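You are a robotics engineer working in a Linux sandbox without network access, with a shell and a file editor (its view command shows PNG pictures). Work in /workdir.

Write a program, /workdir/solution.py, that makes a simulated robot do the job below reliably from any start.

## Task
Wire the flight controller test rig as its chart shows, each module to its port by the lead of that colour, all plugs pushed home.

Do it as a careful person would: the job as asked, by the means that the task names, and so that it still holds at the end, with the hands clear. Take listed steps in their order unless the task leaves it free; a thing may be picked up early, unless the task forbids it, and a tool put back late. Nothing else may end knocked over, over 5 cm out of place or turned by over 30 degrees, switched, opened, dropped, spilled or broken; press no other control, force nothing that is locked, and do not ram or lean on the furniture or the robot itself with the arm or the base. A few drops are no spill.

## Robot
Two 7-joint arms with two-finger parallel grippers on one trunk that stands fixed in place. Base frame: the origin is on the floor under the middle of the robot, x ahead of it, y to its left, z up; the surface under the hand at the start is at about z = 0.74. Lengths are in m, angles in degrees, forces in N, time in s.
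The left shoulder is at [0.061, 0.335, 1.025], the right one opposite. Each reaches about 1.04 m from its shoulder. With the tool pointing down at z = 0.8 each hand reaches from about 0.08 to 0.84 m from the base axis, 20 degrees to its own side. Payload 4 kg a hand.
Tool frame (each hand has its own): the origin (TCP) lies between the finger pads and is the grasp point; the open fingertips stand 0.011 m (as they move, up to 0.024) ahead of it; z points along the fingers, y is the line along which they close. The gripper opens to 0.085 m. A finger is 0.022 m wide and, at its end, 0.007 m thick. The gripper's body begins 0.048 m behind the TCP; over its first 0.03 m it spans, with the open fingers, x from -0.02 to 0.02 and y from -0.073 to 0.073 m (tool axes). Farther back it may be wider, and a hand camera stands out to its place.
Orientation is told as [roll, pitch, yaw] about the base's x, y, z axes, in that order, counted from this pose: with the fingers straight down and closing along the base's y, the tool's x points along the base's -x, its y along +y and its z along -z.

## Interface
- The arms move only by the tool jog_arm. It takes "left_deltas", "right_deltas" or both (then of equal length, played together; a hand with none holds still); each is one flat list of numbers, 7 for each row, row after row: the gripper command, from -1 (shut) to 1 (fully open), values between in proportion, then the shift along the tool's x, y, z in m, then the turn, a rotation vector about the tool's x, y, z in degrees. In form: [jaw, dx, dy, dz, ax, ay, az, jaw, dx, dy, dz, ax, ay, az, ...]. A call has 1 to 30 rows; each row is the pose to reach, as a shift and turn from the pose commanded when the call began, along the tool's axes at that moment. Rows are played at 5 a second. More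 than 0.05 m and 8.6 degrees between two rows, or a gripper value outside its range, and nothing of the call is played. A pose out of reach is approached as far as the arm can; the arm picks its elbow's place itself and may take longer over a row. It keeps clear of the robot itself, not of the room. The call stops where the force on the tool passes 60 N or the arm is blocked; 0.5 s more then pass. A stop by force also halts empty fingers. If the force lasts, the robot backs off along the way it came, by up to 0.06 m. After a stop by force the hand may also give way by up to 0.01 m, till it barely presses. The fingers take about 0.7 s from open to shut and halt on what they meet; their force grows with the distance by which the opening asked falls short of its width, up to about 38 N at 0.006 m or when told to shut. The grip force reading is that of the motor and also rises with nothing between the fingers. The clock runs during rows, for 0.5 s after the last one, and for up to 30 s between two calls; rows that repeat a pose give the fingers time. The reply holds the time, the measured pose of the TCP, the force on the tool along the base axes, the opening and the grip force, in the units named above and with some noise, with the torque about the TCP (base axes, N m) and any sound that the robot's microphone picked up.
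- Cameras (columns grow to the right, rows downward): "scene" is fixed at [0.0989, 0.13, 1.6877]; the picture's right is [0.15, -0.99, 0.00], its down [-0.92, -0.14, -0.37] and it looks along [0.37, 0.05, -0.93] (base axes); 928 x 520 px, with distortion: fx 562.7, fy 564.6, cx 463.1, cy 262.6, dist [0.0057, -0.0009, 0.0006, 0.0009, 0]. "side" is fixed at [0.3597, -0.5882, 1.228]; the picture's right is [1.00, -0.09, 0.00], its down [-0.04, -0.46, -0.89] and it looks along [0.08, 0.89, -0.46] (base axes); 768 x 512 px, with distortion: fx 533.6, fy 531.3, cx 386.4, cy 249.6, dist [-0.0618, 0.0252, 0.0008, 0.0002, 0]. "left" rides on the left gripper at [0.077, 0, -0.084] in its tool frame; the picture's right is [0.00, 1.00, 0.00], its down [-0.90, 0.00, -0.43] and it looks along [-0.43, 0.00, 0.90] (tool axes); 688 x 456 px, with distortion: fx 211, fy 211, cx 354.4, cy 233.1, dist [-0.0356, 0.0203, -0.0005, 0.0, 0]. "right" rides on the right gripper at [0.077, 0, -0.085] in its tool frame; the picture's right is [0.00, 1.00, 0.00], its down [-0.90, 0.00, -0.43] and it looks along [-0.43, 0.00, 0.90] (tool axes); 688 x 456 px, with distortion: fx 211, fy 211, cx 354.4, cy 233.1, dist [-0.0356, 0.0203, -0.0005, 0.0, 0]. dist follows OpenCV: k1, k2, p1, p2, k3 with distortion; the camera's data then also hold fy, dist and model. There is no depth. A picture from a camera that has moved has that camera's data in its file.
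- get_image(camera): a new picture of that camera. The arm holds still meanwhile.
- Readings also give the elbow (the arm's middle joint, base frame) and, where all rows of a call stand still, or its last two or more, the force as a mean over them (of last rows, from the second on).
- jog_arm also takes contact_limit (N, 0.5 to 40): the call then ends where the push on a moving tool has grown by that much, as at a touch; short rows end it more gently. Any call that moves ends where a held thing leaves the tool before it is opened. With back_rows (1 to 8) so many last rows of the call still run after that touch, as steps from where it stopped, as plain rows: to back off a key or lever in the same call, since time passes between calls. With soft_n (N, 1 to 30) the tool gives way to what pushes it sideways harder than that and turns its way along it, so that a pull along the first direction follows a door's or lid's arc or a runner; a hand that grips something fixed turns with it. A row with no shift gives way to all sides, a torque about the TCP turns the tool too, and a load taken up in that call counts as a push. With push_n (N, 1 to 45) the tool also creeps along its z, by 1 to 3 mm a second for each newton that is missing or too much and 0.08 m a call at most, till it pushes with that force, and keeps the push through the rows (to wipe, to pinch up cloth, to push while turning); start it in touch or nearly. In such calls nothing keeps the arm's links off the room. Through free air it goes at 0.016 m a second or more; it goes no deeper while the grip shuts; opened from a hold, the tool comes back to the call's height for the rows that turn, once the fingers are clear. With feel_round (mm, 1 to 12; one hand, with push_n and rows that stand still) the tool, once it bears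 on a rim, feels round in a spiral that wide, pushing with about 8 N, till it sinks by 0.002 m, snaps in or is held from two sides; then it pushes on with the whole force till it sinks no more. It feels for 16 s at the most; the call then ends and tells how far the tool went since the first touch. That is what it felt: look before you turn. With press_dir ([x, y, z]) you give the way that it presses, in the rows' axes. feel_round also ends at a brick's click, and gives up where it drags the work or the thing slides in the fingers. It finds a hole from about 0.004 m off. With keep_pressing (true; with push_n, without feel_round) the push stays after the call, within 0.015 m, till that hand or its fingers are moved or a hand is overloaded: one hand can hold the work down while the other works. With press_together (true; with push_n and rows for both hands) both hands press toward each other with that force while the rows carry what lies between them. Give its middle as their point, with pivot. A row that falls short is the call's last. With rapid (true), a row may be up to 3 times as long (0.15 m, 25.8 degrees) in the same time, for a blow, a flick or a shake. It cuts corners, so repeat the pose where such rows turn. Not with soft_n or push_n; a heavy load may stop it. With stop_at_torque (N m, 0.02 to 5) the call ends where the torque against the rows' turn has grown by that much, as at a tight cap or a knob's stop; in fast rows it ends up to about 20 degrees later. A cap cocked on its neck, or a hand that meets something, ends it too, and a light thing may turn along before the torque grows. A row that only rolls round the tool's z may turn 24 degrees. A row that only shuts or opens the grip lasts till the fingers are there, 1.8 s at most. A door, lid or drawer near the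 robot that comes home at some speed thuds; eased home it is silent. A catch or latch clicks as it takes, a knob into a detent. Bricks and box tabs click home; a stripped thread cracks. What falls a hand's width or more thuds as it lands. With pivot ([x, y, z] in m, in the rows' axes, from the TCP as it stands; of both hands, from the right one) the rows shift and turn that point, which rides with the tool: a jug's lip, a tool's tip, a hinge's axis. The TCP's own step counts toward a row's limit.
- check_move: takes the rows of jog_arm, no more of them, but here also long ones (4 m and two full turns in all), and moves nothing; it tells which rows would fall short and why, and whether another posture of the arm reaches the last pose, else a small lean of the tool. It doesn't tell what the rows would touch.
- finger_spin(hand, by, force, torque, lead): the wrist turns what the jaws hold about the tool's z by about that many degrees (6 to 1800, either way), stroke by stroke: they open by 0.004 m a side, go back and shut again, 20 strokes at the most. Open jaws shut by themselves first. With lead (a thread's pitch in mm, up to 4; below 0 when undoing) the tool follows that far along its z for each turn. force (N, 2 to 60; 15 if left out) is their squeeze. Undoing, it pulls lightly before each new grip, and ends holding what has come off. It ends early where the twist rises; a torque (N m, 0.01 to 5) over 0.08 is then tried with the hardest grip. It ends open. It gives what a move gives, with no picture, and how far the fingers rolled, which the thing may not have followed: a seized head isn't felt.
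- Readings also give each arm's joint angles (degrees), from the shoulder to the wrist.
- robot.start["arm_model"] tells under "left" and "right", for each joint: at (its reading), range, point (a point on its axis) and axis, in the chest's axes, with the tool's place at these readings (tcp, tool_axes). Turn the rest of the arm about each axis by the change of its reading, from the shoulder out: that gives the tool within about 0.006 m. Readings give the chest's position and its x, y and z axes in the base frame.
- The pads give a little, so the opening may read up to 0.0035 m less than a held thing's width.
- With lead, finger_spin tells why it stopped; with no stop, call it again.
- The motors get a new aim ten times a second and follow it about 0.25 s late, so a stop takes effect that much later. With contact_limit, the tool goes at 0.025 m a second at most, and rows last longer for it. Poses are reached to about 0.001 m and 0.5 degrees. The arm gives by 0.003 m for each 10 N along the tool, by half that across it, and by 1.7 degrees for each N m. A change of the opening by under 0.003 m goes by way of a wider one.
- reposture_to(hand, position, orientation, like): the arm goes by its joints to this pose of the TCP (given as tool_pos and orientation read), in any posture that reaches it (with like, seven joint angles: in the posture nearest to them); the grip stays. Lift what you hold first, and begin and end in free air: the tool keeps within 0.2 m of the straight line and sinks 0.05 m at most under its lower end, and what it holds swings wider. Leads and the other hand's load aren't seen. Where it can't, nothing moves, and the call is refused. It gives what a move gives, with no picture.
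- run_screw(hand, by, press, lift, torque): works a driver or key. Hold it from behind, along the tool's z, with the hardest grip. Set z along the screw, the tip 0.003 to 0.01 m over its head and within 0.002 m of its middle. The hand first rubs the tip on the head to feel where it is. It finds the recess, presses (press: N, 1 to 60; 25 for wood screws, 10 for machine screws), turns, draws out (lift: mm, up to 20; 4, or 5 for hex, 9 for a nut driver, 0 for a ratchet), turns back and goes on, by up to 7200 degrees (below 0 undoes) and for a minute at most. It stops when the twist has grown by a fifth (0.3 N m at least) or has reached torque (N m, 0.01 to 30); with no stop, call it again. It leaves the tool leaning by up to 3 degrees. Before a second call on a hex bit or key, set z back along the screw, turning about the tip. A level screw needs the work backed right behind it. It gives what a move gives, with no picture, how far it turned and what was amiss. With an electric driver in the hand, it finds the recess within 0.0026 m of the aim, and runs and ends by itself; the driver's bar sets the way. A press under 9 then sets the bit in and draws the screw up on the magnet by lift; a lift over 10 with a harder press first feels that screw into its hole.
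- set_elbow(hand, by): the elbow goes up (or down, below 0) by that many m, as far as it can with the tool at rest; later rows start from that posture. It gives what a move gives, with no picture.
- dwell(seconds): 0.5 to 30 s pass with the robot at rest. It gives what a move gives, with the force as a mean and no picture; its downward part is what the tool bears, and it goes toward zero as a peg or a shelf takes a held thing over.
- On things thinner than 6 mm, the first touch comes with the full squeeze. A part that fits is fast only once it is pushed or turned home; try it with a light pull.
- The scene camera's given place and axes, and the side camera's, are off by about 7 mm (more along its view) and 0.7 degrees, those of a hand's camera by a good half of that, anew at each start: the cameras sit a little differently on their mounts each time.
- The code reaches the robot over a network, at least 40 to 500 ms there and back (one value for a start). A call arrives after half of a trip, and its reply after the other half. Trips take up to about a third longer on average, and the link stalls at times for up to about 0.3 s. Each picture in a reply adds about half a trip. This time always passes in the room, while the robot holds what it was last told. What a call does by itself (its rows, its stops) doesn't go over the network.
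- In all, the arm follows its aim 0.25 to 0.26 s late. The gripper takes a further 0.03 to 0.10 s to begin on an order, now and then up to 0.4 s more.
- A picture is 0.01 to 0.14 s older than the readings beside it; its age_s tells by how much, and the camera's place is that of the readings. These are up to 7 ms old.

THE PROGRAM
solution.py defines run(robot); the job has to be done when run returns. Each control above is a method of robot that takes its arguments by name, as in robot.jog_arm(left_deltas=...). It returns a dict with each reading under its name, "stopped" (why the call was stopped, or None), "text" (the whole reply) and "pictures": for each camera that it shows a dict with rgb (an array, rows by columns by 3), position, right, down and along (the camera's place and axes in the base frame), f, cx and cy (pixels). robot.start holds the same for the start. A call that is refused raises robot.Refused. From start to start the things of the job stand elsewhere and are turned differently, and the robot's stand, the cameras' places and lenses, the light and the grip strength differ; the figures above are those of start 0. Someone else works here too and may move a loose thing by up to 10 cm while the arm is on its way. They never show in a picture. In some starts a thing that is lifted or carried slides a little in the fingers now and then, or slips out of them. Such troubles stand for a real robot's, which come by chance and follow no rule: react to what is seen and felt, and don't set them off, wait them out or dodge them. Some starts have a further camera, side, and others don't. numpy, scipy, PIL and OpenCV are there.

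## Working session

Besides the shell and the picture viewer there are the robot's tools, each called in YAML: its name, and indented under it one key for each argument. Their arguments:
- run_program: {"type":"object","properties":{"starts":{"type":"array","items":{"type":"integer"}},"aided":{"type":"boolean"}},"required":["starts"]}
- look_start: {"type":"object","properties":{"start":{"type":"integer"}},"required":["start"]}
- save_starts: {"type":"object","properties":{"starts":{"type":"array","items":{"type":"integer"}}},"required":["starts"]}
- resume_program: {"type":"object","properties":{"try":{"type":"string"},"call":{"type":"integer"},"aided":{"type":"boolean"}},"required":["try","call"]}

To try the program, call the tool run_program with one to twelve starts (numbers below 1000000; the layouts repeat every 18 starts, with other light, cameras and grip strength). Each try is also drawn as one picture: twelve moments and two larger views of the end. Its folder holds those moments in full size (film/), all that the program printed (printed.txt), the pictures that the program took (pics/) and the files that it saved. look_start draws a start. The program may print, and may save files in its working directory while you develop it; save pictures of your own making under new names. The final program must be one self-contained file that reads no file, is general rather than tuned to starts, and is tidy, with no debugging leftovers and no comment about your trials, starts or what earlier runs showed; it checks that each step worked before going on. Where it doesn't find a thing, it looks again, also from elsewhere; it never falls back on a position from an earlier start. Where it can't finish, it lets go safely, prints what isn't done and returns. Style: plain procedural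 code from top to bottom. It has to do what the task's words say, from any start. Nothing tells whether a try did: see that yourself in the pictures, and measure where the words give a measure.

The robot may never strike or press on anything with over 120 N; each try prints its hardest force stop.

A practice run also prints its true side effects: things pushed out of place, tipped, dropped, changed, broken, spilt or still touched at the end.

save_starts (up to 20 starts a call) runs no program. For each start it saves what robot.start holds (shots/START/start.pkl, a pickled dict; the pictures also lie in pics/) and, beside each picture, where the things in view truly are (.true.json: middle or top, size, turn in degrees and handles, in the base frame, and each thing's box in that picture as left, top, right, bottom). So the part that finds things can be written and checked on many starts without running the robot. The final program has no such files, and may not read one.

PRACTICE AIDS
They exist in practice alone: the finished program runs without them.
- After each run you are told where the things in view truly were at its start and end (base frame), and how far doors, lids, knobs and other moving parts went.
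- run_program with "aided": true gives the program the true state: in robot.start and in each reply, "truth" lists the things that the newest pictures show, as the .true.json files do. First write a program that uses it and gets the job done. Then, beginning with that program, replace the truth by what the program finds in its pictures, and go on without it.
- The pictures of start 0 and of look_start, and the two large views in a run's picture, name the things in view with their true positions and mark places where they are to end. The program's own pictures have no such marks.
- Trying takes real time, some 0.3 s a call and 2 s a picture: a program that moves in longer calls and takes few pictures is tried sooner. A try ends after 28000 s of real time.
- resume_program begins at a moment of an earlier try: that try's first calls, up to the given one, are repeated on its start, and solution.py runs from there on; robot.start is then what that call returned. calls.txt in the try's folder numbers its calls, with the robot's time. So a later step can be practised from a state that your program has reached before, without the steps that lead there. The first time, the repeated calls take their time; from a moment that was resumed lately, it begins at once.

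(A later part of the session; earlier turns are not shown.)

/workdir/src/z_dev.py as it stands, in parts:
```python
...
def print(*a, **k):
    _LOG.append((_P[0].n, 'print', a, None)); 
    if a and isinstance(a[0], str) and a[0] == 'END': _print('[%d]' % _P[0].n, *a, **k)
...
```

```bash
cd /workdir && cat src/e_survey.py src/f_plugs.py src/g_grip.py
```

```text
# ---------------------------------------------------------------- getting ready

def arm_at(job, joints):
    """The left tool's place and axes at these joint angles, and a point on each joint's axis."""
    start = job["robot"].start
    model = start["arm_model"]["left"]
    turn, shift, points = np.eye(3), np.array(start["chest position"], float), []
    for at, point, axis, angle in zip(model["at"], np.array(model["point"]), np.array(model["axis"]), joints):
        points.append(turn @ point + shift)
        spin = Rotation.from_rotvec(axis * (angle - at), degrees=True).as_matrix()
        turn, shift = turn @ spin, shift + turn @ (point - spin @ point)
    return turn @ model["tcp"] + shift, turn @ np.array(model["tool_axes"]).T, points


def take_posture(job, goal, joints):
    """Takes the left arm by its joints to a pose, in the posture nearest to these angles. Returns whether it got there."""
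    try:
        note(job, job["robot"].reposture_to(hand="left", position=goal[0].tolist(), orientation=orientation_of(goal[1]).tolist(),
                                            like=[float(angle) for angle in joints]))
    except job["robot"].Refused:
        return False
    return not job["reading"]["stopped"]


def ease_arm(job):
    """Swings the elbow back to its working side, where the joints have most room; the hand ends where it was."""
    place, axes = pose(job)

    def strain(joints):
        at, at_axes, points = arm_at(job, joints)
        elbow, wrist = points[3] - points[1], points[5] - points[1]
        right = np.cross(wrist, UP)
        swing = np.degrees(np.arctan2(elbow @ right, elbow @ np.cross(right, wrist) / np.linalg.norm(wrist)))
        wanted = np.interp(np.degrees(np.arctan2(wrist[1], wrist[0])), [-65, -25], [25, 42])
        return np.r_[(at - place) * 300, Rotation.from_matrix(at_axes.T @ axes).as_rotvec(degrees=True), swing - wanted]

    now = np.array(job["reading"]["left_joint angles"])
    if abs(strain(now)[-1]) > 10:
        seed = now if now[5] < 0 < now[1] else [*POSTURES[-1], WORKING_ROLL]
        take_posture(job, (place, axes), least_squares(strain, seed, max_nfev=40).x)


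def move_over(job, goal):
    """Takes the hand up and across to over a pose, and eases the arm there. Returns whether it got there."""
    arrived = travel(job, [above(pose(job)), above(goal)], step=0.025)
    if arrived:
        ease_arm(job)
    return arrived


def make_room(job):
    """Parks the right hand and brings the left arm into a posture in which its wrist can turn far both ways."""
    place = pose(job, "right")[0]
    parked = travel(job, [(np.array([0.38, place[1], 1.1]), hand_axes(0)), (np.array([0.35, -0.47, 1.1]), hand_axes(20))],
                    step=0.045, hand="right")
    rolls = np.linspace(job["reading"]["left_joint angles"][6], WORKING_ROLL, len(POSTURES) + 1)[1:]
    return parked and all(take_posture(job, arm_at(job, joints)[:2], joints) for joints in np.c_[POSTURES, rolls])


def rig_pose(job, ahead, left, height, yaw=0.0, tilt=0.0):
    """A pose of the hand told in the rig's frame."""
    return from_rig(job["rig"], [ahead, left, height]), hand_axes(job["rig"][3] + yaw, tilt)


def measure_rig(job):
    """Finds the rig from above, then measures it and the hand camera's mount on its sockets from nearby."""
    for left in (0.2, 0.05, 0.3):
        travel(job, [(np.array([0.40, left, 1.02]), hand_axes(0))])
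        score, job["rig"] = find_rig(take_view(job))
        if score > 0.45:
            break
    else:
        return False
    pictures = []
    for looks in ([(-0.09, -0.05, 0.09, 0, 12)],
                  [(-0.06, -0.19, 0.07, 0, 18), (-0.065, -0.17, 0.07, -30, 5), (-0.06, -0.08, 0.07, 35, 18),
                   (-0.06, 0.08, 0.07, -30, 12), (-0.065, 0.16, 0.07, 25, 5)]):
        for look in looks:
            travel(job, [rig_pose(job, *look)], rest=3)
            pictures.append(take_picture(job))
        job["rig"], job["mount"], count, miss = fit_rig(pictures, job["rig"], job["mount"])
        print("rig", job["rig"].round(4), "mount", job["mount"].round(4), count, miss)  # dev
    return count >= 15 and miss < 0.35


# ---------------------------------------------------------------- finding the leads

def ramp(value, low, high):
    return np.clip((value - low) / (high - low), 0, 1)


def mat_colour(job, view):
    grid = plane_grid(np.array([-0.15, 0.0, 0.0]), [0, 1, 0], [1, 0, 0], 0.3, 0.13, 0.004)
    colours = sample(view["rgb"], project(view, from_rig(job["rig"], grid))).reshape(-1, 3).astype(np.float32)
    level = colours.sum(1)
    return np.maximum(np.median(colours[level >= 0.6 * np.percentile(level, 95)], axis=0), 1)


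def colour_masks(rgb, grey):
    """How surely each pixel has each lead's hue, how surely it has none, and its brightness against the mat's."""
    r, g, b = np.moveaxis(rgb.astype(np.float32) / grey, -1, 0)
    warm, leafy, total = r - (g + b) / 2, 0.866 * (g - b), r + g + b
    hue = (np.degrees(np.arctan2(leafy, warm)) + 60) % 360 - 60
    strength = ramp(np.hypot(warm, leafy) / (total + 0.15), 0.07, 0.2)
    return {colour: strength * ((hue >= low) & (hue < high)) for colour, (low, high) in HUES.items()}, 1 - strength, total / 3


def flatten(job, view, centre, half, step):
    """A part of a picture laid flat at the height of a lying plug's axis, with a mask for each lead, in the rig's frame."""
    grid = plane_grid(np.array([*centre, BODY[2]]), [0, 1, 0], [1, 0, 0], half[1], half[0], step)
    eye = to_rig(job["rig"], view["origin"])
    rgb = sample(view["rgb"], project(view, from_rig(job["rig"], grid)))
    masks, plain, level = colour_masks(rgb, mat_colour(job, view))
    floor = eye + (grid - eye) * eye[2] / (eye[2] - BODY[2])
    known = (rgb.max(-1) > 0) & (grid[..., 0] < -0.003) & (floor[..., 0] > TABLE[0]) & (floor[..., 1] > TABLE[1])
    for name in job["wired"]:
        corners = CORNERS * BODY + [-BODY[0], SOCKETS[name][0], SOCKET_HEIGHT]
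        known &= outside_of(corners, eye, grid[..., :2].reshape(-1, 2)).reshape(known.shape) > 0.003
    on_mat = known & (floor[..., 0] > MAT[0] + 0.003) & (floor[..., 1] > MAT[1] + 0.003) & (floor[..., 1] < MAT[2] - 0.003)
    bare = (on_mat & (plain > 0.9) & (level > 0.3)).astype(np.float32)
    weight = bare
    for _ in range(3):
        spread = (0, 0), 0.009 / step
        ground = (cv2.GaussianBlur(level * weight, *spread) + 1e-4) / (cv2.GaussianBlur(weight, *spread) + 1e-4)
        weight = bare * (level < 1.08 * ground)
    masks["white"] = ramp(level / ground, 1.12, 1.36) * plain ** 3 * on_mat
    return {"xy": grid[..., :2], "eye": eye, "step": step, "known": known, "on_mat": on_mat,
            "masks": {colour: (mask * known).astype(np.float32) for colour, mask in masks.items()}}


def other_masks(sheet, colour):
    return np.max([mask for other, mask in sheet["masks"].items() if other != colour], axis=0)


def in_plug_frame(plug, xy):
    """Distances of points along and across a plug; plug is x, y and heading of its body's middle."""
    local = (xy - plug[:2]) @ turn_z(plug[2])[:2, :2]
    return local[..., 0], local[..., 1]


def outside_of(corners, eye, xy):
    """How far points lie outside the outline that a convex solid casts on the flattened picture."""
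    flat = eye[:2] + (corners[:, :2] - eye[:2]) * ((eye[2] - BODY[2]) / (eye[2] - corners[:, 2:]))
    hull = flat[cv2.convexHull((flat * 1000).astype(np.float32), returnPoints=False)[:, 0]]
    edges = np.roll(hull, -1, axis=0) - hull
    normals = edges[:, ::-1] * [1, -1] / (np.linalg.norm(edges, axis=1, keepdims=True) + 1e-9)
    return (normals @ xy.T - (normals * hull).sum(1)[:, None]).max(0)


def plug_misfit(state, eye, xy, mask, hidden, blur):
    """Where a colour mask differs from a lying plug; state is the plug and by how much the mask is swollen."""
    corners = (CORNERS * BODY) @ turn_z(state[2]).T + [state[0], state[1], BODY[2]]
    along, across = in_plug_frame(state, xy)
    back = -BODY[0] - along
    body = outside_of(corners, eye, xy) - state[3]
    top = outside_of(corners[CORNERS[:, 2] > 0], eye, xy) - state[3]
    tail = np.maximum(np.abs(across) - np.interp(back, [0, 0.009, 0.011], [0.0032, 0.0024, 0.0012]), np.abs(back - 0.007) - 0.011)
    wedge = np.maximum(np.abs(across) - np.interp(back, [0, 0.009, 0.02], [0.004, 0.004, 0.007]), -back)
    least = ramp(-np.minimum(top, tail), -blur, blur)
    whole = ramp(-np.minimum(body, tail), -blur, blur)
    most = ramp(-np.minimum(body, wedge), -blur, blur)
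    missing = 0.7 * np.maximum(least - mask, 0) + 0.3 * np.maximum(whole - mask, 0)
    return missing * (1 - 0.6 * hidden) + np.maximum(mask - most, 0) * ramp(-body, -0.009, -0.004)


def fit_plug(sheet, colour, centre, headings):
    """The plug that best explains a colour mask near a place: x, y, heading and the share of its area that disagrees."""
    near = (np.linalg.norm(sheet["xy"] - centre, axis=-1) < 0.031) & sheet["on_mat" if colour == "white" else "known"]
    if near.sum() * sheet["step"] ** 2 < 0.001:
        return np.array([*centre, 0.0, 9.0])
    data = (sheet["eye"], sheet["xy"][near], sheet["masks"][colour][near], other_masks(sheet, colour)[near], 1.5 * sheet["step"])
    starts = sorted(([*centre, heading, 0.0] for heading in headings), key=lambda s: (plug_misfit(np.array(s), *data) ** 2).sum())
    units = np.array([0.001, 0.001, 4.0, 0.0005])
    fits = [least_squares(lambda s, s0=start: np.r_[plug_misfit(s0 + (s - 100) * units, *data), 2 * (s[3] - 100)],
                          np.full(4, 100.0), diff_step=0.001, xtol=1e-5, ftol=1e-3, max_nfev=15) for start in starts[:2]]
    best = int(np.argmin([fit.cost for fit in fits]))
    state = starts[best] + (fits[best].x - 100) * units
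    return np.array([state[0], state[1], wrap(state[2]), 2 * fits[best].cost * sheet["step"] ** 2 / (4 * BODY[0] * BODY[1])])


def find_plugs(sheet, colour, count):
    """What looks like plugs of one colour on the table, the surest first: place, heading and misfit."""
    thick = cv2.GaussianBlur(sheet["masks"][colour], (0, 0), 0.0045 / sheet["step"])
    found = []
    for _ in range(4):
        peak = np.unravel_index(thick.argmax(), thick.shape)
        if thick[peak] < 0.55 or sum(plug[3] < 0.15 for plug in found) >= count:
            break
        blob = (np.linalg.norm(sheet["xy"] - sheet["xy"][peak], axis=-1) < 0.016) & (thick > 0.8 * thick[peak])
        plug = fit_plug(sheet, colour, sheet["xy"][blob].mean(0), np.arange(-180, 180, 20))
        along, across = in_plug_frame(plug, sheet["xy"])
        thick[blob | ((np.abs(along) < 0.021) & (np.abs(across) < 0.011))] = 0
        if all(np.linalg.norm(plug[:2] - other[:2]) > 0.011 for other in found):
            found.append(plug)
    return sorted(found, key=lambda plug: plug[3])[:count]


def look_up(sheet, field, xy):
    """The values of a map of the sheet at these places."""
    cells = np.rint((xy - sheet["xy"][0, 0]) / sheet["step"]).astype(int)
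    return field[np.clip(cells[..., 0], 0, field.shape[0] - 1), np.clip(cells[..., 1], 0, field.shape[1] - 1)]


def draw(sheet, outlines):
    """A map of the sheet that marks what lies within these outlines."""
    marked = np.zeros(sheet["known"].shape, np.uint8)
    for outline in outlines:
        cells = np.rint((np.array(outline) - sheet["xy"][0, 0]) / sheet["step"]).astype(np.int32)
        cv2.fillPoly(marked, [np.ascontiguousarray(cells[:, ::-1])], 1)
    return marked > 0


def distance_to(sheet, marked):
    return np.minimum(cv2.distanceTransform((~marked).astype(np.uint8), cv2.DIST_L2, 5), 1e4) * sheet["step"]


def plug_outline(plug):
    corners = np.array([[0.014, 0.007], [0.024, 0.0], [0.014, -0.007], [-0.014, -0.007], [-0.028, 0.0], [-0.014, 0.007]])
    return plug[:2] + corners @ turn_z(plug[2])[:2, :2].T


def cable_points(sheet, colour):
    """Places along a lead where its cable runs straight and alone, each with the cable's heading."""
    step = sheet["step"]
    smooth = cv2.GaussianBlur(sheet["masks"][colour], (0, 0), 0.0015 / step)
    along_x, along_y = np.gradient(smooth)
    xx, xy, yy = (cv2.GaussianBlur(term, (0, 0), 0.005 / step) for term in (along_x ** 2, along_x * along_y, along_y ** 2))
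    heading = np.degrees(np.arctan2(-2 * xy, yy - xx)) / 2
    ridge = smooth * (np.hypot(2 * xy, xx - yy) > 0.75 * (xx + yy)) * (cv2.GaussianBlur(smooth, (0, 0), 0.008 / step) < 0.26)
    points = []
    while ridge.max() > 0.35 and len(points) < 30:
        peak = np.unravel_index(ridge.argmax(), ridge.shape)
        points.append(np.array([*sheet["xy"][peak], heading[peak], 0.0]))
        ridge[np.linalg.norm(sheet["xy"] - sheet["xy"][peak], axis=-1) < 0.014] = 0
    return points


def survey(job, viewpoint):
    """Looks at the mat from above and returns its flattened picture and the loose plugs of each lead."""
    goal = within_reach(rig_pose(job, *viewpoint))
    if not move_over(job, goal):
        travel(job, [above(pose(job), viewpoint[2])])
        take_posture(job, goal, [*POSTURES[-1], WORKING_ROLL])
    sheet = flatten(job, take_view(job), (-0.16, -0.03), (0.16, 0.38), 0.001)
    return sheet, {colour: find_plugs(sheet, colour, len(set(names) - job["wired"])) for colour, names in CHART.items()}


def looks_home(job, view, colour, socket):
    """Whether a picture from above shows a plug of this colour in a socket, standing out no farther than it should."""
    grid = plane_grid(np.array([-0.028, SOCKETS[socket][0], SOCKET_HEIGHT + BODY[2]]), [0, 1, 0], [1, 0, 0], 0.018, 0.012, 0.0005)
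    rgb = sample(view["rgb"], project(view, from_rig(job["rig"], grid))).astype(np.float32)
    back, aside = -grid[:, 0, 0], np.abs(grid[0, :, 1] - SOCKETS[socket][0])
    top = np.median(rgb[back < 0.024][:, aside < 0.004], axis=(0, 1))
    ground = np.median(rgb[back > 0.026][:, aside > 0.008], axis=(0, 1))
    masks, plain, level = colour_masks(top[None], np.maximum(ground, 1))
    if not (plain * level > 1.25 if colour == "white" else masks[colour] > 0.5):
        print("home", socket, -1)  # dev
        return False
    likeness = ramp((rgb - ground) @ (top - ground) / np.sum((top - ground) ** 2), 0.3, 0.7)
    width = likeness[:, aside < 0.011].sum(1)
    length = back.min() + np.ptp(back) * ramp(width / max(width[back < 0.024].mean(), 1), 0.55, 0.85).mean()
    print("home", socket, round(length, 4))  # dev
    return length < 0.0305


# ---------------------------------------------------------------- choosing a grip

def fixed_things(job):
    """Points on the rig's face, the wall and the plugs that are home, in the base frame."""
    face = plane_grid(np.array([0.0, 0.0, 0.046]), [0, 1, 0], UP, RIG_HALF, 0.03, 0.006)
    wall = plane_grid(np.array([-0.15, WALL, 0.36]), [1, 0, 0], UP, 0.27, 0.36, 0.015)
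    plugs = [CORNERS * BODY + [-BODY[0] - back, SOCKETS[name][0], SOCKET_HEIGHT] for name in job["wired"] for back in (0, 0.01)]
    return from_rig(job["rig"], np.vstack([face.reshape(-1, 3), wall.reshape(-1, 3), *plugs]))


def clearance(things, goal):
    """How far the hand, opened for a plug, stays from these points."""
    x, y, z = ((things - goal[0]) @ goal[1]).T
    behind = FINGER_LENGTH - z
    ahead, camera, side = (np.interp(behind, OUTLINE[:, 0], column) for column in OUTLINE.T[1:])
    return np.max([-x - ahead, x - camera, np.abs(y) - side, -behind], axis=0).min()


def reach_margin(goal):
    """How far a pose near the table lies within the ring that the left arm reaches."""
    span = np.linalg.norm((goal[0] - WRIST_LENGTH * goal[1][:, 2])[:2] - SHOULDER)
    return min(span - 0.245, 0.72 - span)


def roll_margin(job, xy, heading):
    """About how far the wrist can still turn when the hand has this heading at places in the rig's frame."""
    x, y = np.moveaxis(xy @ turn_z(job["rig"][3])[:2, :2].T + job["rig"][:2] - SHOULDER, -1, 0)
    return 175 - np.abs(85 - 70 * np.hypot(x, y) + 1.1 * np.degrees(np.arctan2(y, x)) - job["rig"][3] - heading)


def grip_pose(job, plug, grip):
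    """The hand's pose about a lying plug, with the fingertips just over the height of a lying cable."""
    axes = hand_axes(job["rig"][3] + plug[2] + grip["turn"], grip["tilt"], grip["lean"])
    tips = np.array([*plug[:2], 0.004 + FINGER_HALF * abs(np.sin(np.radians(grip["tilt"])))])
    return from_rig(job["rig"], tips + grip["along"] * turn_z(plug[2])[:, 0]) - FINGER_LENGTH * axes[:, 2], axes


def can_plug_in(grip):
    return grip["kind"] != "cable" and grip["turn"] == 0 and -0.008 < grip["along"] < -0.003 and grip["tilt"] > -7


def find_grips(job, sheet, loose, colour, target, kind):
    """The grips on a lying plug or cable that the arm reaches and that hit nothing fixed, with costs for what is in their way."""
    things, cables = fixed_things(job), other_masks(sheet, colour)
    neighbours = draw(sheet, [plug_outline(other) for other in sum(loose.values(), [])
                              if kind == "cable" or np.linalg.norm(other[:2] - target[:2]) > 0.009])
    lengthwise, crosswise = turn_z(target[2]).T[:2, :2]
    turn = 0 if abs(target[2]) < 160 and roll_margin(job, target[:2], target[2]) > 20 else 180
    shifts = ((-0.0035, 0.0), (-0.007, 0.4), (0.004, 1.0), (-0.014, 1.5), (0.013, 1.5)) if kind == "plug" else ((0.0, 0.0),)
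    slants = ((7, 0), (0, 0), (14, 0), (-6, 0), (21, 0), (-14, 0), (7, 8), (0, 8), (7, -8)) if kind == "plug" else ((0, 0),)
    grips = []
    for along, along_cost in shifts:
        patch = plane_grid(target[:2] + along * lengthwise, lengthwise, crosswise, 0.012, 0.021, 0.001)
        cable, block = look_up(sheet, cables, patch), look_up(sheet, neighbours, patch)
        clutter = (12 * ramp(block.sum(), 0, 25) + (3 if kind == "plug" else 12) * ramp(cable.sum(), 10, 90)
                   + 8 * ramp(cable[17:26].sum(), 4, 20))
        for tilt, lean in slants:
            grip = {"kind": kind, "target": target, "turn": turn, "along": along, "tilt": tilt, "lean": lean}
            goal = grip_pose(job, target, grip)
            room, reach = clearance(things, goal), reach_margin(goal)
            if room > 0.002 and reach > 0:
                tight = 2 * ramp(-room, -0.009, -0.002) + 2 * ramp(-reach, -0.025, 0.0)
                grips.append({**grip, "cost": float(clutter + along_cost + tight + 0.03 * abs(tilt - 6) + 0.05 * abs(lean))})
    return grips


def socket_grip(socket):
    """The grip that takes a plug out of its socket."""
    return {"kind": "socket", "socket": socket, "target": np.array([-BODY[0], SOCKETS[socket][0], 0.0, 0.0]),
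            "turn": 0, "along": -0.007, "tilt": 7, "lean": 0, "cost": 0.0}


def choose_grips(job, sheet, loose, colour, to_socket):
    """The best ways to take a lead: by each loose plug, by its plug that is home, else by its cable close to a plug."""
    failed = [place for other, place in job["failed"] if other == colour]

    def cheapest(grips):
        for grip in grips:
            setbacks = sum(np.linalg.norm(place - grip["target"][:2]) < 0.03 for place in failed)
            nearest = min((np.linalg.norm(plug[:2] - grip["target"][:2]) for plug in loose[colour]), default=0.0)
            grip["cost"] += 4.5 * setbacks + {"plug": 5 * (to_socket and not can_plug_in(grip)) + 2 * len(failed),
                                              "socket": 9, "cable": 12 + 30 * nearest + len(failed)}[grip["kind"]]
        return sorted(grips, key=lambda grip: grip["cost"])[:1]

    grips = [grip for plug in loose[colour] if plug[3] < WORST_MISFIT
             for grip in cheapest(find_grips(job, sheet, loose, colour, plug, "plug"))]
    home = [name for name in CHART[colour] if name in job["wired"]]
    if home:
        return grips + cheapest([socket_grip(home[0])])
    if all(grip["cost"] > 12 for grip in grips):
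        grips += cheapest([grip for point in cable_points(sheet, colour) for grip in find_grips(job, sheet, loose, colour, point, "cable")])
    return grips
```

```bash
cd /workdir && cat src/h_plan.py
```

```text
# ---------------------------------------------------------------- planning the next move

def home_of(socket):
    return np.array([-BODY[0], SOCKETS[socket][0]])


def heading_of(direction):
    return np.degrees(np.arctan2(direction[..., 1], direction[..., 0]))


def distance(one, other):
    return np.linalg.norm(one - other, axis=-1)


def sockets_of(colour, side):
    """A lead's two sockets: for side 1 the left one first, for side -1 the right one."""
    return sorted(CHART[colour], key=lambda name: -side * SOCKETS[name][0])


def middle_of(sheet, colour, plug):
    return np.vstack([plug[:2], sheet["xy"][sheet["masks"][colour] > 0.5]]).mean(0)


def side_of(job, sheet, loose, colour, grip):
    """1 if a grip takes a lead's left end, -1 for its right one; and where the other end is.

    A lead has a lasting bend in its middle, and that stays on the robot's side only as long as the ends keep their sides."""
    home = [name for name in CHART[colour] if name in job["wired"] and name != grip.get("socket")]
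    if home:
        return 1 if home[0] == sockets_of(colour, -1)[0] else -1, home_of(home[0])
    middle = middle_of(sheet, colour, grip["target"])
    ends = [plug[:2] for plug in loose[colour]] + [home_of(name) for name in CHART[colour] if name in job["wired"]]
    ends.sort(key=lambda end: distance(end, grip["target"][:2]))
    chord = [*ends[0], heading_of(ends[1] - ends[0])] if len(ends) == 2 else grip["target"]
    bulge = -in_plug_frame(np.array(chord), middle)[1]
    if grip["kind"] == "socket":
        bulge -= 0.015 if grip["socket"] == sockets_of(colour, 1)[0] else -0.015
    side = 1 if bulge > 0 else -1
    return side, ends[1] if len(ends) == 2 else grip["target"][:2] - 0.02 * side * turn_z(grip["target"][2])[:2, 1]


def bend_of(one, other, side):
    """Where a lead's bend comes to lie between its end of this side and its other end."""
    span = side * (one - other)
    width = np.maximum(np.linalg.norm(span, axis=-1, keepdims=True), 1e-6)
    return (one + other) / 2 + span[..., ::-1] * [-1, 1] / width * np.sqrt(np.maximum(LEG ** 2 - width ** 2 / 4, 0))


def loop_outline(colour):
    """The part of the mat that a lead covers once both its plugs are home."""
    right, left = sorted(SOCKETS[name][0] for name in CHART[colour])
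    depth, middle = bend_of(*map(home_of, sockets_of(colour, 1)), 1)
    return [(0, left), (-0.06, left), (depth, middle + 0.015), (depth, middle - 0.015), (-0.06, right), (0, right)]


def along_line(sheet, field, start, end):
    """A map's values at points spread along straight lines."""
    return look_up(sheet, field, start[..., None, :] + (end - start)[..., None, :] * np.linspace(0.1, 1, 9)[:, None])


def cost_maps(job, sheet, loose, colour, reserved):
    """What it costs at each place to have a lead's plug lie, land, stay or be dragged, its cable lie, and its bend sweep by.

    The loops of the reserved leads are still to be laid and must not come to lie over this lead."""
    x, y = np.moveaxis(sheet["xy"], -1, 0)
    others = [other for other in CHART if other != colour and not set(CHART[other]) <= job["wired"]]
    any_cable = distance_to(sheet, other_masks(sheet, colour) > 0.4)
    loose_cable = distance_to(sheet, cv2.GaussianBlur(sum((sheet["masks"][other] for other in others), 0 * x), (0, 0), 1.5) > 0.3)
    loose_plug = distance_to(sheet, draw(sheet, [plug_outline(plug) for other in others for plug in loose[other]]))
    loops = draw(sheet, [loop_outline(other) for other in reserved])
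    from_loops = distance_to(sheet, loops) - distance_to(sheet, ~loops)
    span = distance(from_rig(job["rig"], np.dstack([x, y, 0 * x]))[..., :2], SHOULDER)
    right_end = MAT[1] if colour == "white" else TABLE[1]
    crowded = 5 * ramp(-any_cable, -0.028, -0.008) ** 2 + 8 * ramp(-loose_plug, -0.04, -0.015) ** 2
    awkward = (5 * ramp(x, -0.08, -0.03) + 6 * ramp(y, 0.24, 0.28) + 18 * ramp(-x, 0.235, 0.285)
               + 10 * ramp(right_end - y, -0.045, -0.01) + 10 * ramp(-span, -0.28, -0.22) + 10 * ramp(span, 0.69, 0.76))
    return {"lie": crowded + awkward, "land": cv2.GaussianBlur(crowded + awkward, (0, 0), 0.012 / sheet["step"]),
            "stay": 15 * ramp(-from_loops, -0.04, -0.02) + 4 * ramp(-from_loops, -0.09, -0.04) + 60 * np.maximum(-from_loops, 0),
            "drag": 12 * ramp(-loose_cable, -0.03, -0.01) + 2 * ramp(-any_cable, -0.02, -0.005),
            "sweep": 12 * ramp(-loose_plug, -0.03, -0.005) + 6 * ramp(-loose_cable, -0.015, -0.005),
            "cable": ((30 if reserved else 12) * ramp(-loose_plug, -0.025, -0.005) + 4 * ramp(-loose_cable, -0.015, -0.005)
                      + 3 * (from_loops < 0) + 10 * ramp(y, WALL - 0.02, WALL + 0.02) + 10 * ramp(x, -0.03, 0.0)
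                      + 3 * ramp(right_end - y, 0.0, 0.03))}


def lying_cost(sheet, maps, held, other, side):
    """The cost of a lead's cable when its held plug ends at one place and its other plug lies at another."""
    bend = bend_of(held, other, side)
    cable = sum(along_line(sheet, maps["cable"], end, bend).mean(-1) for end in (held, other))
    return cable + 20 * ramp(side * (other - held)[..., 1], -0.045, -0.015)


def sweeping_cost(sheet, maps, bend, end, last_bend):
    """The cost of what a lead's bend and the leg to this end sweep over on their way to the bend's last place."""
    return np.maximum(*(along_line(sheet, maps["sweep"], start, last_bend).max(-1) for start in (bend, (bend + end) / 2)))


def carry(sheet, maps, held, other, side, targets):
    """Where a lead's other plug ends, and what it costs, if the held one is carried low to each of the targets."""
    apart = distance(targets, other)
    dragged = np.maximum(apart - TAUT, 0)
    after = other + (targets - other) * (dragged / np.maximum(apart, 1e-6))[..., None]
    drag = along_line(sheet, maps["drag"], other, after).max(-1) * ramp(dragged, 0, 0.03) + 8 * dragged
    stirred = (look_up(sheet, maps["lie"], after) + 0.5) * ramp(apart, 0.1, TAUT) * (1 + ramp(dragged, 0, 0.05))
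    pushed = 15 * np.maximum(bend_of(held, other, side)[..., 0] - bend_of(targets, after, side)[..., 0] - 0.03, 0)
    return after, 1 + lying_cost(sheet, maps, targets, after, side) + drag + stirred + pushed + distance(targets, held)


def free_spots(sheet, maps, held):
    """The places to which a plug can be taken from where it is, and what it costs to have it lie there."""
    spots = plane_grid(np.array([-0.165, -0.06]), [0, 1], [1, 0], 0.31, 0.09, 0.01).reshape(-1, 2)
    cost = look_up(sheet, maps["lie"], spots) + 100 * (distance(spots, held) < 0.04)
    kept = cost <= max(8, np.median(cost))
    return spots[kept], cost[kept]


def lying_pose(spot, other, side):
    """A spot with the heading in which a lead's plug lies at ease there."""
    return np.array([*spot, np.clip(heading_of(0.85 * spot + 0.15 * other - bend_of(spot, other, side)), -90, 90)])


def refuge(sheet, maps, held, other, side):
    """The best spot for a held plug that leaves its lead's other plug where it is, and the cost of that."""
    spots, cost = free_spots(sheet, maps, held)
    cost = cost + carry(sheet, maps, held, other, side, spots)[1] + 1000 * (distance(spots, other) > 0.26)
    return lying_pose(spots[cost.argmin()], other, side), cost.min()


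def plan_clearing(sheet, maps, held, other, side):
    """The first of at most two low carries that take both plugs of a lead out of the reserved loops."""
    def in_the_way(one, two):
        return look_up(sheet, maps["stay"], one) + look_up(sheet, maps["stay"], two) + 12 * distance(one, two)

    spots, lie = free_spots(sheet, maps, held)
    after, first = carry(sheet, maps, held, other, side, spots)
    cost = first + lie + in_the_way(spots, after)
    kept = np.argsort(cost)[:150]
    last, second = carry(sheet, maps, after[kept, None], spots[kept, None], -side, spots)
    cost[kept] = np.minimum(cost[kept], (first + lie)[kept] + (second + lie + in_the_way(spots, last)).min(1))
    best = cost.argmin()
    return {"spot": lying_pose(spots[best], after[best], side), "cost": cost[best], "present": in_the_way(held, other)}


def plan_wiring(job, sheet, maps, colour, held, other, side):
    """The ways to put a free lead's first plug in: a low carry, at once or after a step towards the socket, or a lift-out.

    A lift-out leaves a kink behind the held plug, so it is only made on the way into the socket."""
    socket, next_socket = sockets_of(colour, side)
    home, next_home = home_of(socket), home_of(next_socket)
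    last_bend = bend_of(home, next_home, side)
    snarled = sweeping_cost(sheet, maps, bend_of(held, other, side), other, last_bend) + 10 * (distance(held, other) < 0.03)
    spots, lie = free_spots(sheet, maps, held)
    after, first = carry(sheet, maps, held, other, side, spots)
    staged = first + lie + carry(sheet, maps, after, spots, -side, next_home)[1] + 3 + distance(spots, home) / 0.03
    heading, apart = heading_of(spots - [-0.06, home[1]]), distance(spots, home)
    landed = (look_up(sheet, maps["land"], spots) + lying_cost(sheet, maps, home, spots, side)
              + sweeping_cost(sheet, maps, bend_of(home, spots, side), spots, last_bend)
              + 4 * ramp(-apart, -0.19, -0.13) + 1000 * (apart > 0.26) + 8 * ramp(side * (spots - home)[:, 1], -0.11, 0.0)
              + 3 * ramp(np.abs(heading), 115, 160) + 4 * ramp(-roll_margin(job, spots, heading), -45, -20))
    step, landing, spot = staged.argmin(), spots[landed.argmin()], refuge(sheet, maps, held, other, side)[0]
    return [{"spot": lying_pose(spots[step], after[step], side), "cost": staged[step] + snarled},
            {"socket": socket, "spot": spot, "cost": carry(sheet, maps, held, other, side, home)[1] + snarled},
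            {"socket": socket, "spot": spot, "landing": landing, "late_spot": refuge(sheet, maps, home, landing, side)[0],
             "cost": landed.min() + (12 if SOCKETS[socket][1] == "usb" else 7)}]


def plan_moves(job, sheet, loose, colour, reserved):
    """The moves that can be made with a lead: into a socket, or out of the way if loops are reserved.

    Each names a spot at which the held plug is laid down if it does not go in."""
    maps, moves = cost_maps(job, sheet, loose, colour, reserved), []
    for grip in choose_grips(job, sheet, loose, colour, not reserved):
        held, (side, other) = grip["target"][:2], side_of(job, sheet, loose, colour, grip)
        socket, next_socket = sockets_of(colour, side)
        spot, cost = refuge(sheet, maps, held, other, side)
        if reserved:
            plans = [plan_clearing(sheet, maps, held, other, side)]
        elif not can_plug_in(grip):
            plans = [{"spot": spot, "cost": cost + 5}]
        elif grip["kind"] == "socket":
            plans = plan_wiring(job, sheet, maps, colour, held, other, side)[-1:]
            plans[0]["cost"] = 0.0
        elif next_socket in job["wired"]:
            plans = [{"socket": socket, "spot": spot, "cost": 0.0}]
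        else:
            plans = plan_wiring(job, sheet, maps, colour, held, other, side)
        moves += [{"colour": colour, "grip": grip, "socket": None, "landing": None, **plan, "cost": float(plan["cost"] + grip["cost"])}
                  for plan in plans]
    return moves


def choose_move(job, sheet, loose, open_leads):
    """The next move: loose leads are taken out from where the first open lead's loop will lie, then that lead is plugged in."""
    room = distance_to(sheet, draw(sheet, [loop_outline(open_leads[0])]))
    moves = [move for rank, other in enumerate(open_leads)
             if rank and job["moved"].count(other) < 5 and not job["wired"] & set(CHART[other])
             and any(look_up(sheet, room, plug[:2]) < 0.025 for plug in loose[other])
             for move in plan_moves(job, sheet, loose, other, open_leads[:rank]) if move["cost"] < move["present"] - 1]
    return min(moves or plan_moves(job, sheet, loose, open_leads[0], []), key=lambda move: move["cost"], default=None)
```

```bash
cd /workdir && cat src/i_handle.py src/x_run.py src/z_dev.py
```

```text
# ---------------------------------------------------------------- handling a lead

def held_pose(job, ahead, left, height, heading=0.0):
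    """The hand's pose that puts the held plug's middle level at a place in the rig's frame."""
    axes = hand_axes(job["rig"][3] + heading, job["held"]["tilt"])
    return from_rig(job["rig"], [ahead, left, height]) - axes @ job["held"]["offset"], axes


def best_grip(job, sheet, loose, move, plug):
    """The cheapest grip on a plug with which the arm also reaches the move's end."""
    def cost(grip):
        end = (-0.02, SOCKETS[move["socket"]][0], 0.06, 0.0) if move["socket"] else (*move["spot"][:2], 0.03, move["spot"][2])
        unfit = move["socket"] is not None and not can_plug_in(grip)
        return grip["cost"] + 5 * ramp(-reach_margin(rig_pose(job, *end, grip["tilt"])), -0.025, 0.01) + 5 * unfit
    return min(find_grips(job, sheet, loose, move["colour"], plug, "plug"), key=cost, default=None)


def hover(job, goal):
    return move_over(job, goal) and travel(job, [raised(goal, 0.055)], rest=2)


def aim_at_plug(job, loose, move):
    """Looks at a lying plug from close by, following it if it has moved. Returns the grip for it, or None."""
    grip = move["grip"]
    for _ in range(3):
        plug = grip["target"]
        if not hover(job, grip_pose(job, plug, grip)):
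            return None
        sheet = flatten(job, take_view(job), plug[:2], (0.06, 0.06), 0.0007)
        seen = fit_plug(sheet, move["colour"], plug[:2], [plug[2], plug[2] + 180])
        grip = best_grip(job, sheet, loose, move, seen)
        print("hover", seen, grip)  # dev
        if seen[3] > WORST_MISFIT or grip is None:
            return None
        if np.linalg.norm(seen[:2] - plug[:2]) < 0.008 and abs(wrap(seen[2] - plug[2])) < 15:
            return grip
    return None


def take_hold(job, loose, move):
    """Closes the fingers on a lying plug, a plug in its socket or a cable. Returns whether they hold just that."""
    kind = move["grip"]["kind"]
    grip = aim_at_plug(job, loose, move) if kind == "plug" else move["grip"]
    if grip is None:
        return False
    height = SOCKET_HEIGHT if kind == "socket" else BODY[2]
    goal = raised(grip_pose(job, grip["target"], grip), height - BODY[2])
    first = raised(goal, 0.004 if kind == "plug" else 0.0)
    if not ((kind == "plug" or hover(job, goal)) and travel(job, [raised(goal, 0.055), raised(goal, 0.035)], step=0.02, rest=0)
            and travel(job, [first], step=0.005, contact_limit=10)):
        print("blocked", pose(job)[0] - goal[0])  # dev
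        return False
    settle(job, *raised(first, -0.0035 if kind == "cable" else 0.0), within=0.001, tries=1)
    if kind == "plug":
        # A light grip strokes the plug level onto the mat, in case its cable holds its tail up.
        set_opening(job, LIGHT_GRIP)
        travel(job, [raised(goal, -0.002)], step=0.002, rest=2)
        print("T wiped", ((pose(job)[0] - goal[0]) * 1000).round(1), job["reading"]["left_ft_force"], job["reading"]["left_grip_width"], job["reading"]["left_grasp_force"])  # dev
    width = set_opening(job, 0.0)
    print("width", round(width, 4))  # dev
    if not (0.001 < width < 0.006 if kind == "cable" else 0.012 < width < 0.0158):
        set_opening(job, GRIP_OPENING)
        return False
    place, axes = pose(job)
    job["held"] = {**grip, "width": width, "offset": axes.T @ (from_rig(job["rig"], [*grip["target"][:2], height]) - place) * [1, 0, 1]}
    if kind == "socket":
        travel(job, [held_pose(job, -0.045, grip["target"][1], height)], step=0.005)
        job["heard"].clear()
    return still_held(job)


def still_held(job):
    return job["reading"]["left_grip_width"] > 0.6 * job["held"]["width"]


def on_its_side(job):
    """Whether the fingers hold a plug by its flat faces, which are a little closer together than its sides."""
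    return job["held"]["kind"] != "cable" and job["held"]["width"] < 0.01355


def free_heading(job, heading, places):
    """The hand's heading nearest to the one that points the held plug so, with room for the hand at all these places."""
    things, wanted = fixed_things(job), wrap(heading + job["held"]["turn"])
    for turn in np.clip(wanted, -110, 110) * np.linspace(1, 0, 9):
        goals = [within_reach(held_pose(job, *place, turn)) for place in places]
        if (all(clearance(things, goal) > 0.012 for goal in goals) and reach_margin(goals[-1]) > 0.005
                and roll_margin(job, np.array(places)[:, :2], turn).min() > 25):
            break
    return turn


def lift_point(job, sheet, colour):
    """The place over which the held lead is lifted: near its middle, away from the wall, the rig and the shoulder."""
    place = np.clip(middle_of(sheet, colour, job["held"]["target"]) + [0.03, 0.0], [-0.16, -0.34], [-0.06, 0.195])
    outward = place - to_rig(job["rig"], [*SHOULDER, 0.0])[:2]
    return place + outward * max(0.0, 0.37 / np.linalg.norm(outward) - 1)


def lay_out(job, start, landing, end, skew):
    """Lifts the held lead till it hangs clear, which draws it out from among the others, and lays it out afresh.

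    Its other plug is let down on the landing place, and the cable is laid from there towards end, with the held
    plug turned from that way by skew."""
    length = max(np.linalg.norm(end - landing), LAYING_PATH[-1][0])
    lifting = [(*start, height) for height in (CARRY_HEIGHT, 0.25, LAYING_PATH[0][1])]
    laying = [(*(landing + (end - landing) * away / length), height) for away, height in LAYING_PATH]
    crossing = np.linspace(lifting[-1], laying[0], 2 + int(np.linalg.norm(start - laying[0][:2]) / 0.13))
    way = heading_of(end - landing)
    heading = free_heading(job, way - np.sign(way) * skew, lifting + laying)
    print("laying", round(way), round(heading))  # dev
    lifting, crossing, laying = ([within_reach(held_pose(job, *place, heading)) for place in places]
                                 for places in (lifting, crossing, laying))
    # The hanging lead swings once in six rows, so crossing over in stages of twelve leaves it calm.
    crossing_step = np.linalg.norm(crossing[1][0] - crossing[0][0]) / 11.5 + 1e-6
    stages = [([raised(pose(job), 0.05), within_reach((lifting[0][0], pose(job)[1])), lifting[0]], 0.025), (lifting[1:], 0.02),
              *(([goal], crossing_step) for goal in crossing[1:]), (laying[1:], 0.015)]
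    for goals, step in stages:
        if not (travel(job, goals, step) and still_held(job)):
            print("short", job["reading"]["stopped"], job["reading"]["left_joint angles"])  # dev
            return False
        ease_arm(job)
    return True


def lay_down(job, spot):
    """Lays the held plug on the mat, coming in low from its cable's side so that the bend falls flat behind it."""
    place = (*spot[:2], BODY[2] + 0.0005)
    goal = within_reach(held_pose(job, *place, free_heading(job, spot[2], [place])))
    for back in (0.045, 0.025, 0.0):
        behind = within_reach(raised((goal[0] - back * turn_z(spot[2])[:, 0], goal[1]), 0.04))
        if clearance(fixed_things(job), behind) > 0.008 and reach_margin(behind) > 0.01:
            break
    if not (move_over(job, behind) and travel(job, [behind, raised(goal, 0.025)], step=0.02)):
        print("fell short", job["reading"]["stopped"], job["reading"]["left_joint angles"])  # dev
        goal = raised(pose(job), goal[0][2] - pose(job)[0][2])
    if still_held(job):
        travel(job, [goal], step=0.005, contact_limit=6)


def tip_over(job, way):
    """Leans a plug that stands on its side past its edge, so that it falls on a flat face when it is let go."""
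    place, axes = pose(job)
    middle, lengthwise = place + axes @ job["held"]["offset"], np.cross(axes[:, 1], UP)
    for angle in way * np.array([45, 30, -45, -30]):
        leaned = Rotation.from_rotvec(lengthwise * angle, degrees=True).as_matrix() @ axes
        goal = middle + 0.01 * UP - leaned @ job["held"]["offset"], leaned
        if clearance(fixed_things(job), goal) > 0.008 and reach_margin(goal) > 0.01:
            print("tip", angle)  # dev
            if travel(job, [raised((place, axes), 0.025), raised(goal, 0.012)], step=0.01):
                travel(job, [goal], step=0.005, contact_limit=6)
            return


def plug_in(job, socket):
    """Pushes the held plug into a socket, feeling for it if need be. Returns whether it snapped home."""
    left, kind = SOCKETS[socket]
    over = held_pose(job, -0.06, left, SOCKET_HEIGHT + 0.01)
    before = held_pose(job, -BODY[0] - TIP[kind] - 0.005, left, SOCKET_HEIGHT)
    if not (move_over(job, over) and travel(job, [over], step=0.025, rest=2) and still_held(job)):
        print("carry", job["reading"]["stopped"], job["reading"]["left_joint angles"])  # dev
        return False
    for feel in (False, True):
        travel(job, [before], step=0.01)
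        settle(job, *before)
        if not still_held(job):
            break
        count = len(job["heard"])
        if feel:
            inward = pose(job)[1].T @ turn_z(job["rig"][3])[:, 0]
            jog(job, [np.zeros(6)] * 3, push_n=18, feel_round=5, press_dir=inward.tolist())
        else:
            travel(job, [held_pose(job, -BODY[0] + 0.013, left, SOCKET_HEIGHT)], step=0.0025, rest=2, contact_limit=18)
        print("push", socket, job["held"]["width"], round(-to_rig(job["rig"], pose(job)[0] + pose(job)[1] @ job["held"]["offset"])[0] - BODY[0], 4), job["heard"][count:])  # dev
        if any("snap" in line for line in job["heard"][count:]):
            return True
    travel(job, [before], step=0.01); take_picture(job)  # dev
    travel(job, [before, over], step=0.01)
    return False


def let_go(job):
    set_opening(job, GRIP_OPENING)
    job["held"] = None


def leave_on_mat(job):
    """Lets go, draws the fingers back a little and spreads them, so that nothing stays caught between them."""
    let_go(job)
    place, axes = pose(job)
    travel(job, [(place - 0.025 * axes[:, 2], axes)], step=0.01, rest=0)
    set_opening(job, 0.036)
    job["opening"]["left"] = GRIP_OPENING


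def make_move(job, sheet, loose, move):
    """Takes a lead and puts the held plug into its socket, after a lift-out if that is planned, or else down on the mat."""
    colour, socket, spot = move["colour"], move["socket"], move["spot"]
    tries = job["moved"].count(colour)
    job["wired"].discard(move["grip"].get("socket"))
    if not take_hold(job, loose, move):
        job["failed"].append((colour, move["grip"]["target"][:2]))
        return let_go(job)
    if job["held"]["kind"] != "plug":
        job["failed"] = [failure for failure in job["failed"] if failure[0] != colour]
    unfit = on_its_side(job) and SOCKETS[CHART[colour][0]][1] == "usb" and job["held"]["kind"] == "plug"
    ready = socket is not None and can_plug_in(job["held"]) and not unfit
    if ready and move["landing"] is not None:
        skew = (15, 50, -10)[tries % 3] if job["held"]["kind"] == "socket" else 15
        ready = lay_out(job, lift_point(job, sheet, colour), move["landing"], np.array([-0.06, SOCKETS[socket][0]]), skew)
        spot = move["late_spot"]
    if ready and plug_in(job, socket):
        job["wired"].add(socket)
        return let_go(job)
    if still_held(job):
        lay_down(job, spot)
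        if unfit:
            tip_over(job, (-1) ** tries)
    if socket is not None and job["held"]["kind"] == "plug":
        job["failed"].append((colour, spot[:2]))
    leave_on_mat(job)


def check_sockets(job):
    """Looks along the rig, and puts in afresh each plug that does not look home; an empty socket counts as open again.

    Returns whether all looked well."""
    doubtful = []
    for first in range(0, len(SOCKETS), 3):
        names = list(SOCKETS)[first:first + 3]
        if job["wired"] & set(names):
            move_over(job, rig_pose(job, 0.0, SOCKETS[names[1]][0], 0.14))
            view = take_view(job)
            doubtful += [(colour, name) for colour in CHART for name in CHART[colour]
                         if name in job["wired"] & set(names) and not looks_home(job, view, colour, name)
                         and job["reseated"].count(name) < 2]
    job["heard"].clear()
    for colour, name in doubtful:
        print("reseat", name)  # dev
        job["reseated"].append(name)
        make_move(job, None, None, {"colour": colour, "grip": socket_grip(name), "socket": name, "landing": None,
                                    "spot": np.array([-0.11, SOCKETS[name][0], 0.0])})
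    return not doubtful


# ---------------------------------------------------------------- the job

def wire_rig(job):
    """Plugs the leads in one after the other, looking afresh before every move."""
    lost, misses, checks = [], 0, 0
    while True:
        if len(job["moved"]) > 36: return  # dev
        if (job["wired"] == set(SOCKETS) or any("pop" in line for line in job["heard"])) and checks < 8:
            checks += 1
            if not check_sockets(job):
                continue
        open_leads = [colour for colour in ORDER if not set(CHART[colour]) <= job["wired"]
                      and colour not in lost and job["moved"].count(colour) < 20]
        if not open_leads:
            return
        sheet, loose = survey(job, VIEWPOINTS[misses])
        print("state", set(job["wired"]), list(job["failed"]), loose)  # dev
        move = choose_move(job, sheet, loose, open_leads)
        print("move", move)  # dev
        if move:
            job["moved"].append(move["colour"])
            make_move(job, sheet, loose, move)
        elif misses == len(VIEWPOINTS) - 1:
            lost.append(open_leads[0])
        misses = 0 if move else (misses + 1) % len(VIEWPOINTS)


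def withdraw(job):
    """Puts down what the hand still holds and takes it clear of the leads."""
    if job["held"]:
        lay_down(job, np.array([-0.12, to_rig(job["rig"], pose(job)[0])[1].clip(-0.24, 0.24), 0.0]))
        let_go(job)
    move_over(job, rig_pose(job, *VIEWPOINTS[0]))


def run(robot):
    job = {"robot": robot, "reading": robot.start, "opening": {"left": FULL_OPENING, "right": FULL_OPENING},
           "heard": [], "mount": np.zeros(6), "rig": None, "held": None, "wired": set(), "failed": [], "moved": [],
           "reseated": []}
    if not make_room(job):
        print("Nothing is wired: the arms could not be brought into place.")
        return
    if not any(measure_rig(job) for _ in range(3)):
        print("Nothing is wired: the rig was not found.")
        return
    let_go(job)
    try:
        wire_rig(job)
    except robot.Refused as refusal:
        print("A move was refused:", refusal)
    withdraw(job)
    print("state", set(job["wired"]), list(job["failed"]), survey(job, VIEWPOINTS[0])[1])  # dev
    print("END", len(job["wired"]), len(job["moved"]))  # dev
    for colour, names in CHART.items():
        if not set(names) <= job["wired"]:
            print(f"Not done: the {colour} lead from {names[0]} to port {names[1]}.")


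import pickle as _pickle, time as _time, traceback as _tb
_LOG = []
_MODEL = {"left": {'at': [12.87, 9.65, 28.94, 92.46, -4.74, 79.1, -163.39], 'range': [[-175.0, 175.0], [-126.0, 126.0], [-175.0, 175.0], [2.0, 145.0], [-175.0, 175.0], [-117.0, 117.0], [-175.0, 175.0]], 'point': [[0.06, 0.33, -0.1284], [0.0612, 0.3352, 0.0], [0.097, 0.3336, 0.2074], [0.1331, 0.3196, 0.4143], [0.3309, 0.3721, 0.3744], [0.4307, 0.4017, 0.3544], [0.4307, 0.4015, 0.1869]], 'axis': [[0.0, 0.0, -1.0], [0.2227, 0.9749, 0.0], [0.1634, -0.0373, 0.9858], [-0.2702, 0.9594, 0.0811], [0.9409, 0.281, -0.189], [-0.2861, 0.9582, 0.0], [0.0001, 0.0, -1.0]], 'slides': [False, False, False, False, False, False, False], 'tcp': [0.4308, 0.4015, 0.0449], 'tool_axes': [[-1.0, -0.0003, -0.0001], [-0.0003, 1.0, 0.0], [0.0001, 0.0, -1.0]]}}
class _Proxy:
    def __init__(self, robot):
        self._r = robot; self.start = robot.start; self.Refused = robot.Refused; self.n = 0
        if 'arm_model' not in self.start: self.start = dict(self.start, arm_model=_MODEL)
    def __getattr__(self, name):
        f = getattr(self._r, name)
        def call(**kw):
            self.n += 1
            try:
                r = f(**kw)
            except Exception as e:
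                _LOG.append((self.n, name, kw, {'refused': str(e)})); print('REFUSED', name, str(e)[:300]); raise
            e = dict(r)
            if e.get('pictures'):
                e['pictures'] = {c: {k: (cv2.imencode('.png', v, [cv2.IMWRITE_PNG_COMPRESSION, 1])[1] if k == 'rgb' else v) for k, v in p.items()} for c, p in e['pictures'].items()}
            _LOG.append((self.n, name, kw, e))
            if r.get('truth'): self.truth = r['truth']
            return r
        return call
_run = run
_print = print
def print(*a, **k):
    _LOG.append((_P[0].n, 'print', a, None)); 
    if a and isinstance(a[0], str) and a[0] == 'END': _print('[%d]' % _P[0].n, *a, **k)
_P = [None]
def run(robot):
    _P[0] = _Proxy(robot); t = _time.time()
    np.set_printoptions(precision=4, suppress=True, linewidth=200)
    try:
        _run(_P[0])
    except Exception:
        _print(_tb.format_exc())
    finally:
        _pickle.dump(_LOG, open('log.pkl', 'wb')); _print('real time', round(_time.time() - t))
```

```bash
cd /workdir && cat t38.py && cat t35.py && python3 t38.py 017_start46 017_start41
```

```text
from lg import *
import re
for r in sys.argv[1:]:
    out=[]
    for l in lines(r):
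        l=re.sub(r' land[-+0-9,h]+| L-?\d+(/-?\d+)?| g\[0,-[47],7,0,[0-3]\.\d\]| m0\.(0\d|1[0-4])','',l)
        odd=re.search(r'!!|NOSNAP|blocked|wipe|gap| w\d|tip|MISS|none|reseat|home|short|carry|cable|socket|REFUSED| m0| g\[|nogrip',l)
        out.append(l if odd else re.sub(r'^(\d+) (.)\(.*?\)>(\([^)]*\)|\w+)(/)?.*',lambda m:m[2]+('' if m[3][0]!='(' else 's')+('f' if m[4] else ''),l))
    print('##',r,' | '.join(out))
from dv import *
# usage: t35.py run [from to] : overview of surveys without marks
run=sys.argv[1]; L,pics,rig,mount=load(run)
a,b=(int(sys.argv[2]),int(sys.argv[3])) if len(sys.argv)>3 else (0,9999)
st={n:kw for n,name,kw,e in L if name=='print' and kw[0]=='state'}
ps=[p for p in pics if p['n'] in st and a<=p['n']<=b]
step=0.0018
ims=[]
for p in ps:
    g=plane_grid(from_rig(rig,[-0.135,-0.025,0.0065]),[0,-1,0],[-1,0,0],0.365,0.165,step); v=make_view(p,mount)
    im=np.ascontiguousarray(sample(v['rgb'],project(v,g))); cv2.putText(im,str(p['n']),(5,im.shape[0]-8),0,0.55,(255,255,0),2); ims.append(im)
save(sys.argv[4] if len(sys.argv)>4 else 'm.png',tile(ims,4))
## 017_start46 Bs | Bs | Ys | Ys | R | R | 142 O(127,168,-1)>F/(135,-240) g[0,-7,0,0,1.6] | O | Ws | 212 G(74,27,-20)>C w12.8 tip 45 !!225:REACH[102.2, 112.1, 118.1, 129.3, 98.0, -90.1, 67.5] | 231 G(81,69,-4)>COMPASS c10 w13.1 tip 45 | 250 G(94,208,42)>COMPASS c11 wipe-2.9 w12.9 tip 45 | 271 G(119,19,-47)>C c12 w12.7 tip 45 | 292 G(150,-6,-64)>C c14 w12.8 tip 45 !!306:REACH[101.9, 113.2, 119.1, 130.7, 100.5, -91.6, 65.5] | 312 G(97,68,-14)>COMPASS c24 w12.8 tip 45 | 333 G(128,25,-48)>C c18 w12.7 tip 45 | 354 G-cable(130,97,5)>(75,110,-16) c27 w2.4 | 369 G(77,59,-33)>C w12.8 tip 45 !!383:REACH[102.7, 71.0, 74.2, 129.2, 116.1, -28.7, 51.7] !!385:REACH[102.8, 70.9, 74.2, 129.3, 116.1, -28.7, 51.7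] | 389 G(47,97,-4)>COMPASS w13.0 tip 45 | Gf | G | W | W | Yf | 529 Y(156,-21,-75)>A gap13.2 NOSNAP | Bs | B | 592 B(92,11,46)>B wipe-3.0 | 622  END 12 28
## 017_start41 Ys | Ys | 57 MISS y1 R(102,-33,16)>D/(85,-230) | 83 MISS y1 Y(115,-188,-68)>(235,0,41) | 103 MISS y1 R(87,-142,-53)>POWER w12.8 | 124 MISS y1 Y(172,-147,8)>(235,0,33) c15 m0.33 g[0,13,7,0,11.3] | 130 Y(120,-81,78)>(85,-330,-1) c14 m0.60 g[0,13,7,0,3.0] | 138 MISS y1 O(133,49,-8)>MOTORS/(175,0) c32 | 165 O(196,-36,120)>F w12.7 | 185 MISS y1 W(75,264,24)>(235,-40,-67) | 204 MISS y1 G(52,60,-13)>COMPASS | 223 MISS y1 G(61,35,-52)>C | 242 MISS y1 W(138,243,42)>CAMERA | 262 MISS y1 W(227,-36,-100)>E | 283 Y(170,-145,9)>RECEIVER c17 m0.24 w13.3 | 301 Y(71,-69,-83)>A m0.22 g[0,-4,7,8,11.4] w14.9 !!312:pop home:D=0.0306 home:POWER=-1 reseat D !!332:pop reseat POWER w0.1 | R | Bs | B | B | 440  END 12 20
```

```bash
cd /workdir && python3 t35.py 017_start46 0 640 && python3 -c "
from PIL import Image; im=Image.open('tmp/m.png'); print(im.size)"
```

```text
(1628, 1480)
```

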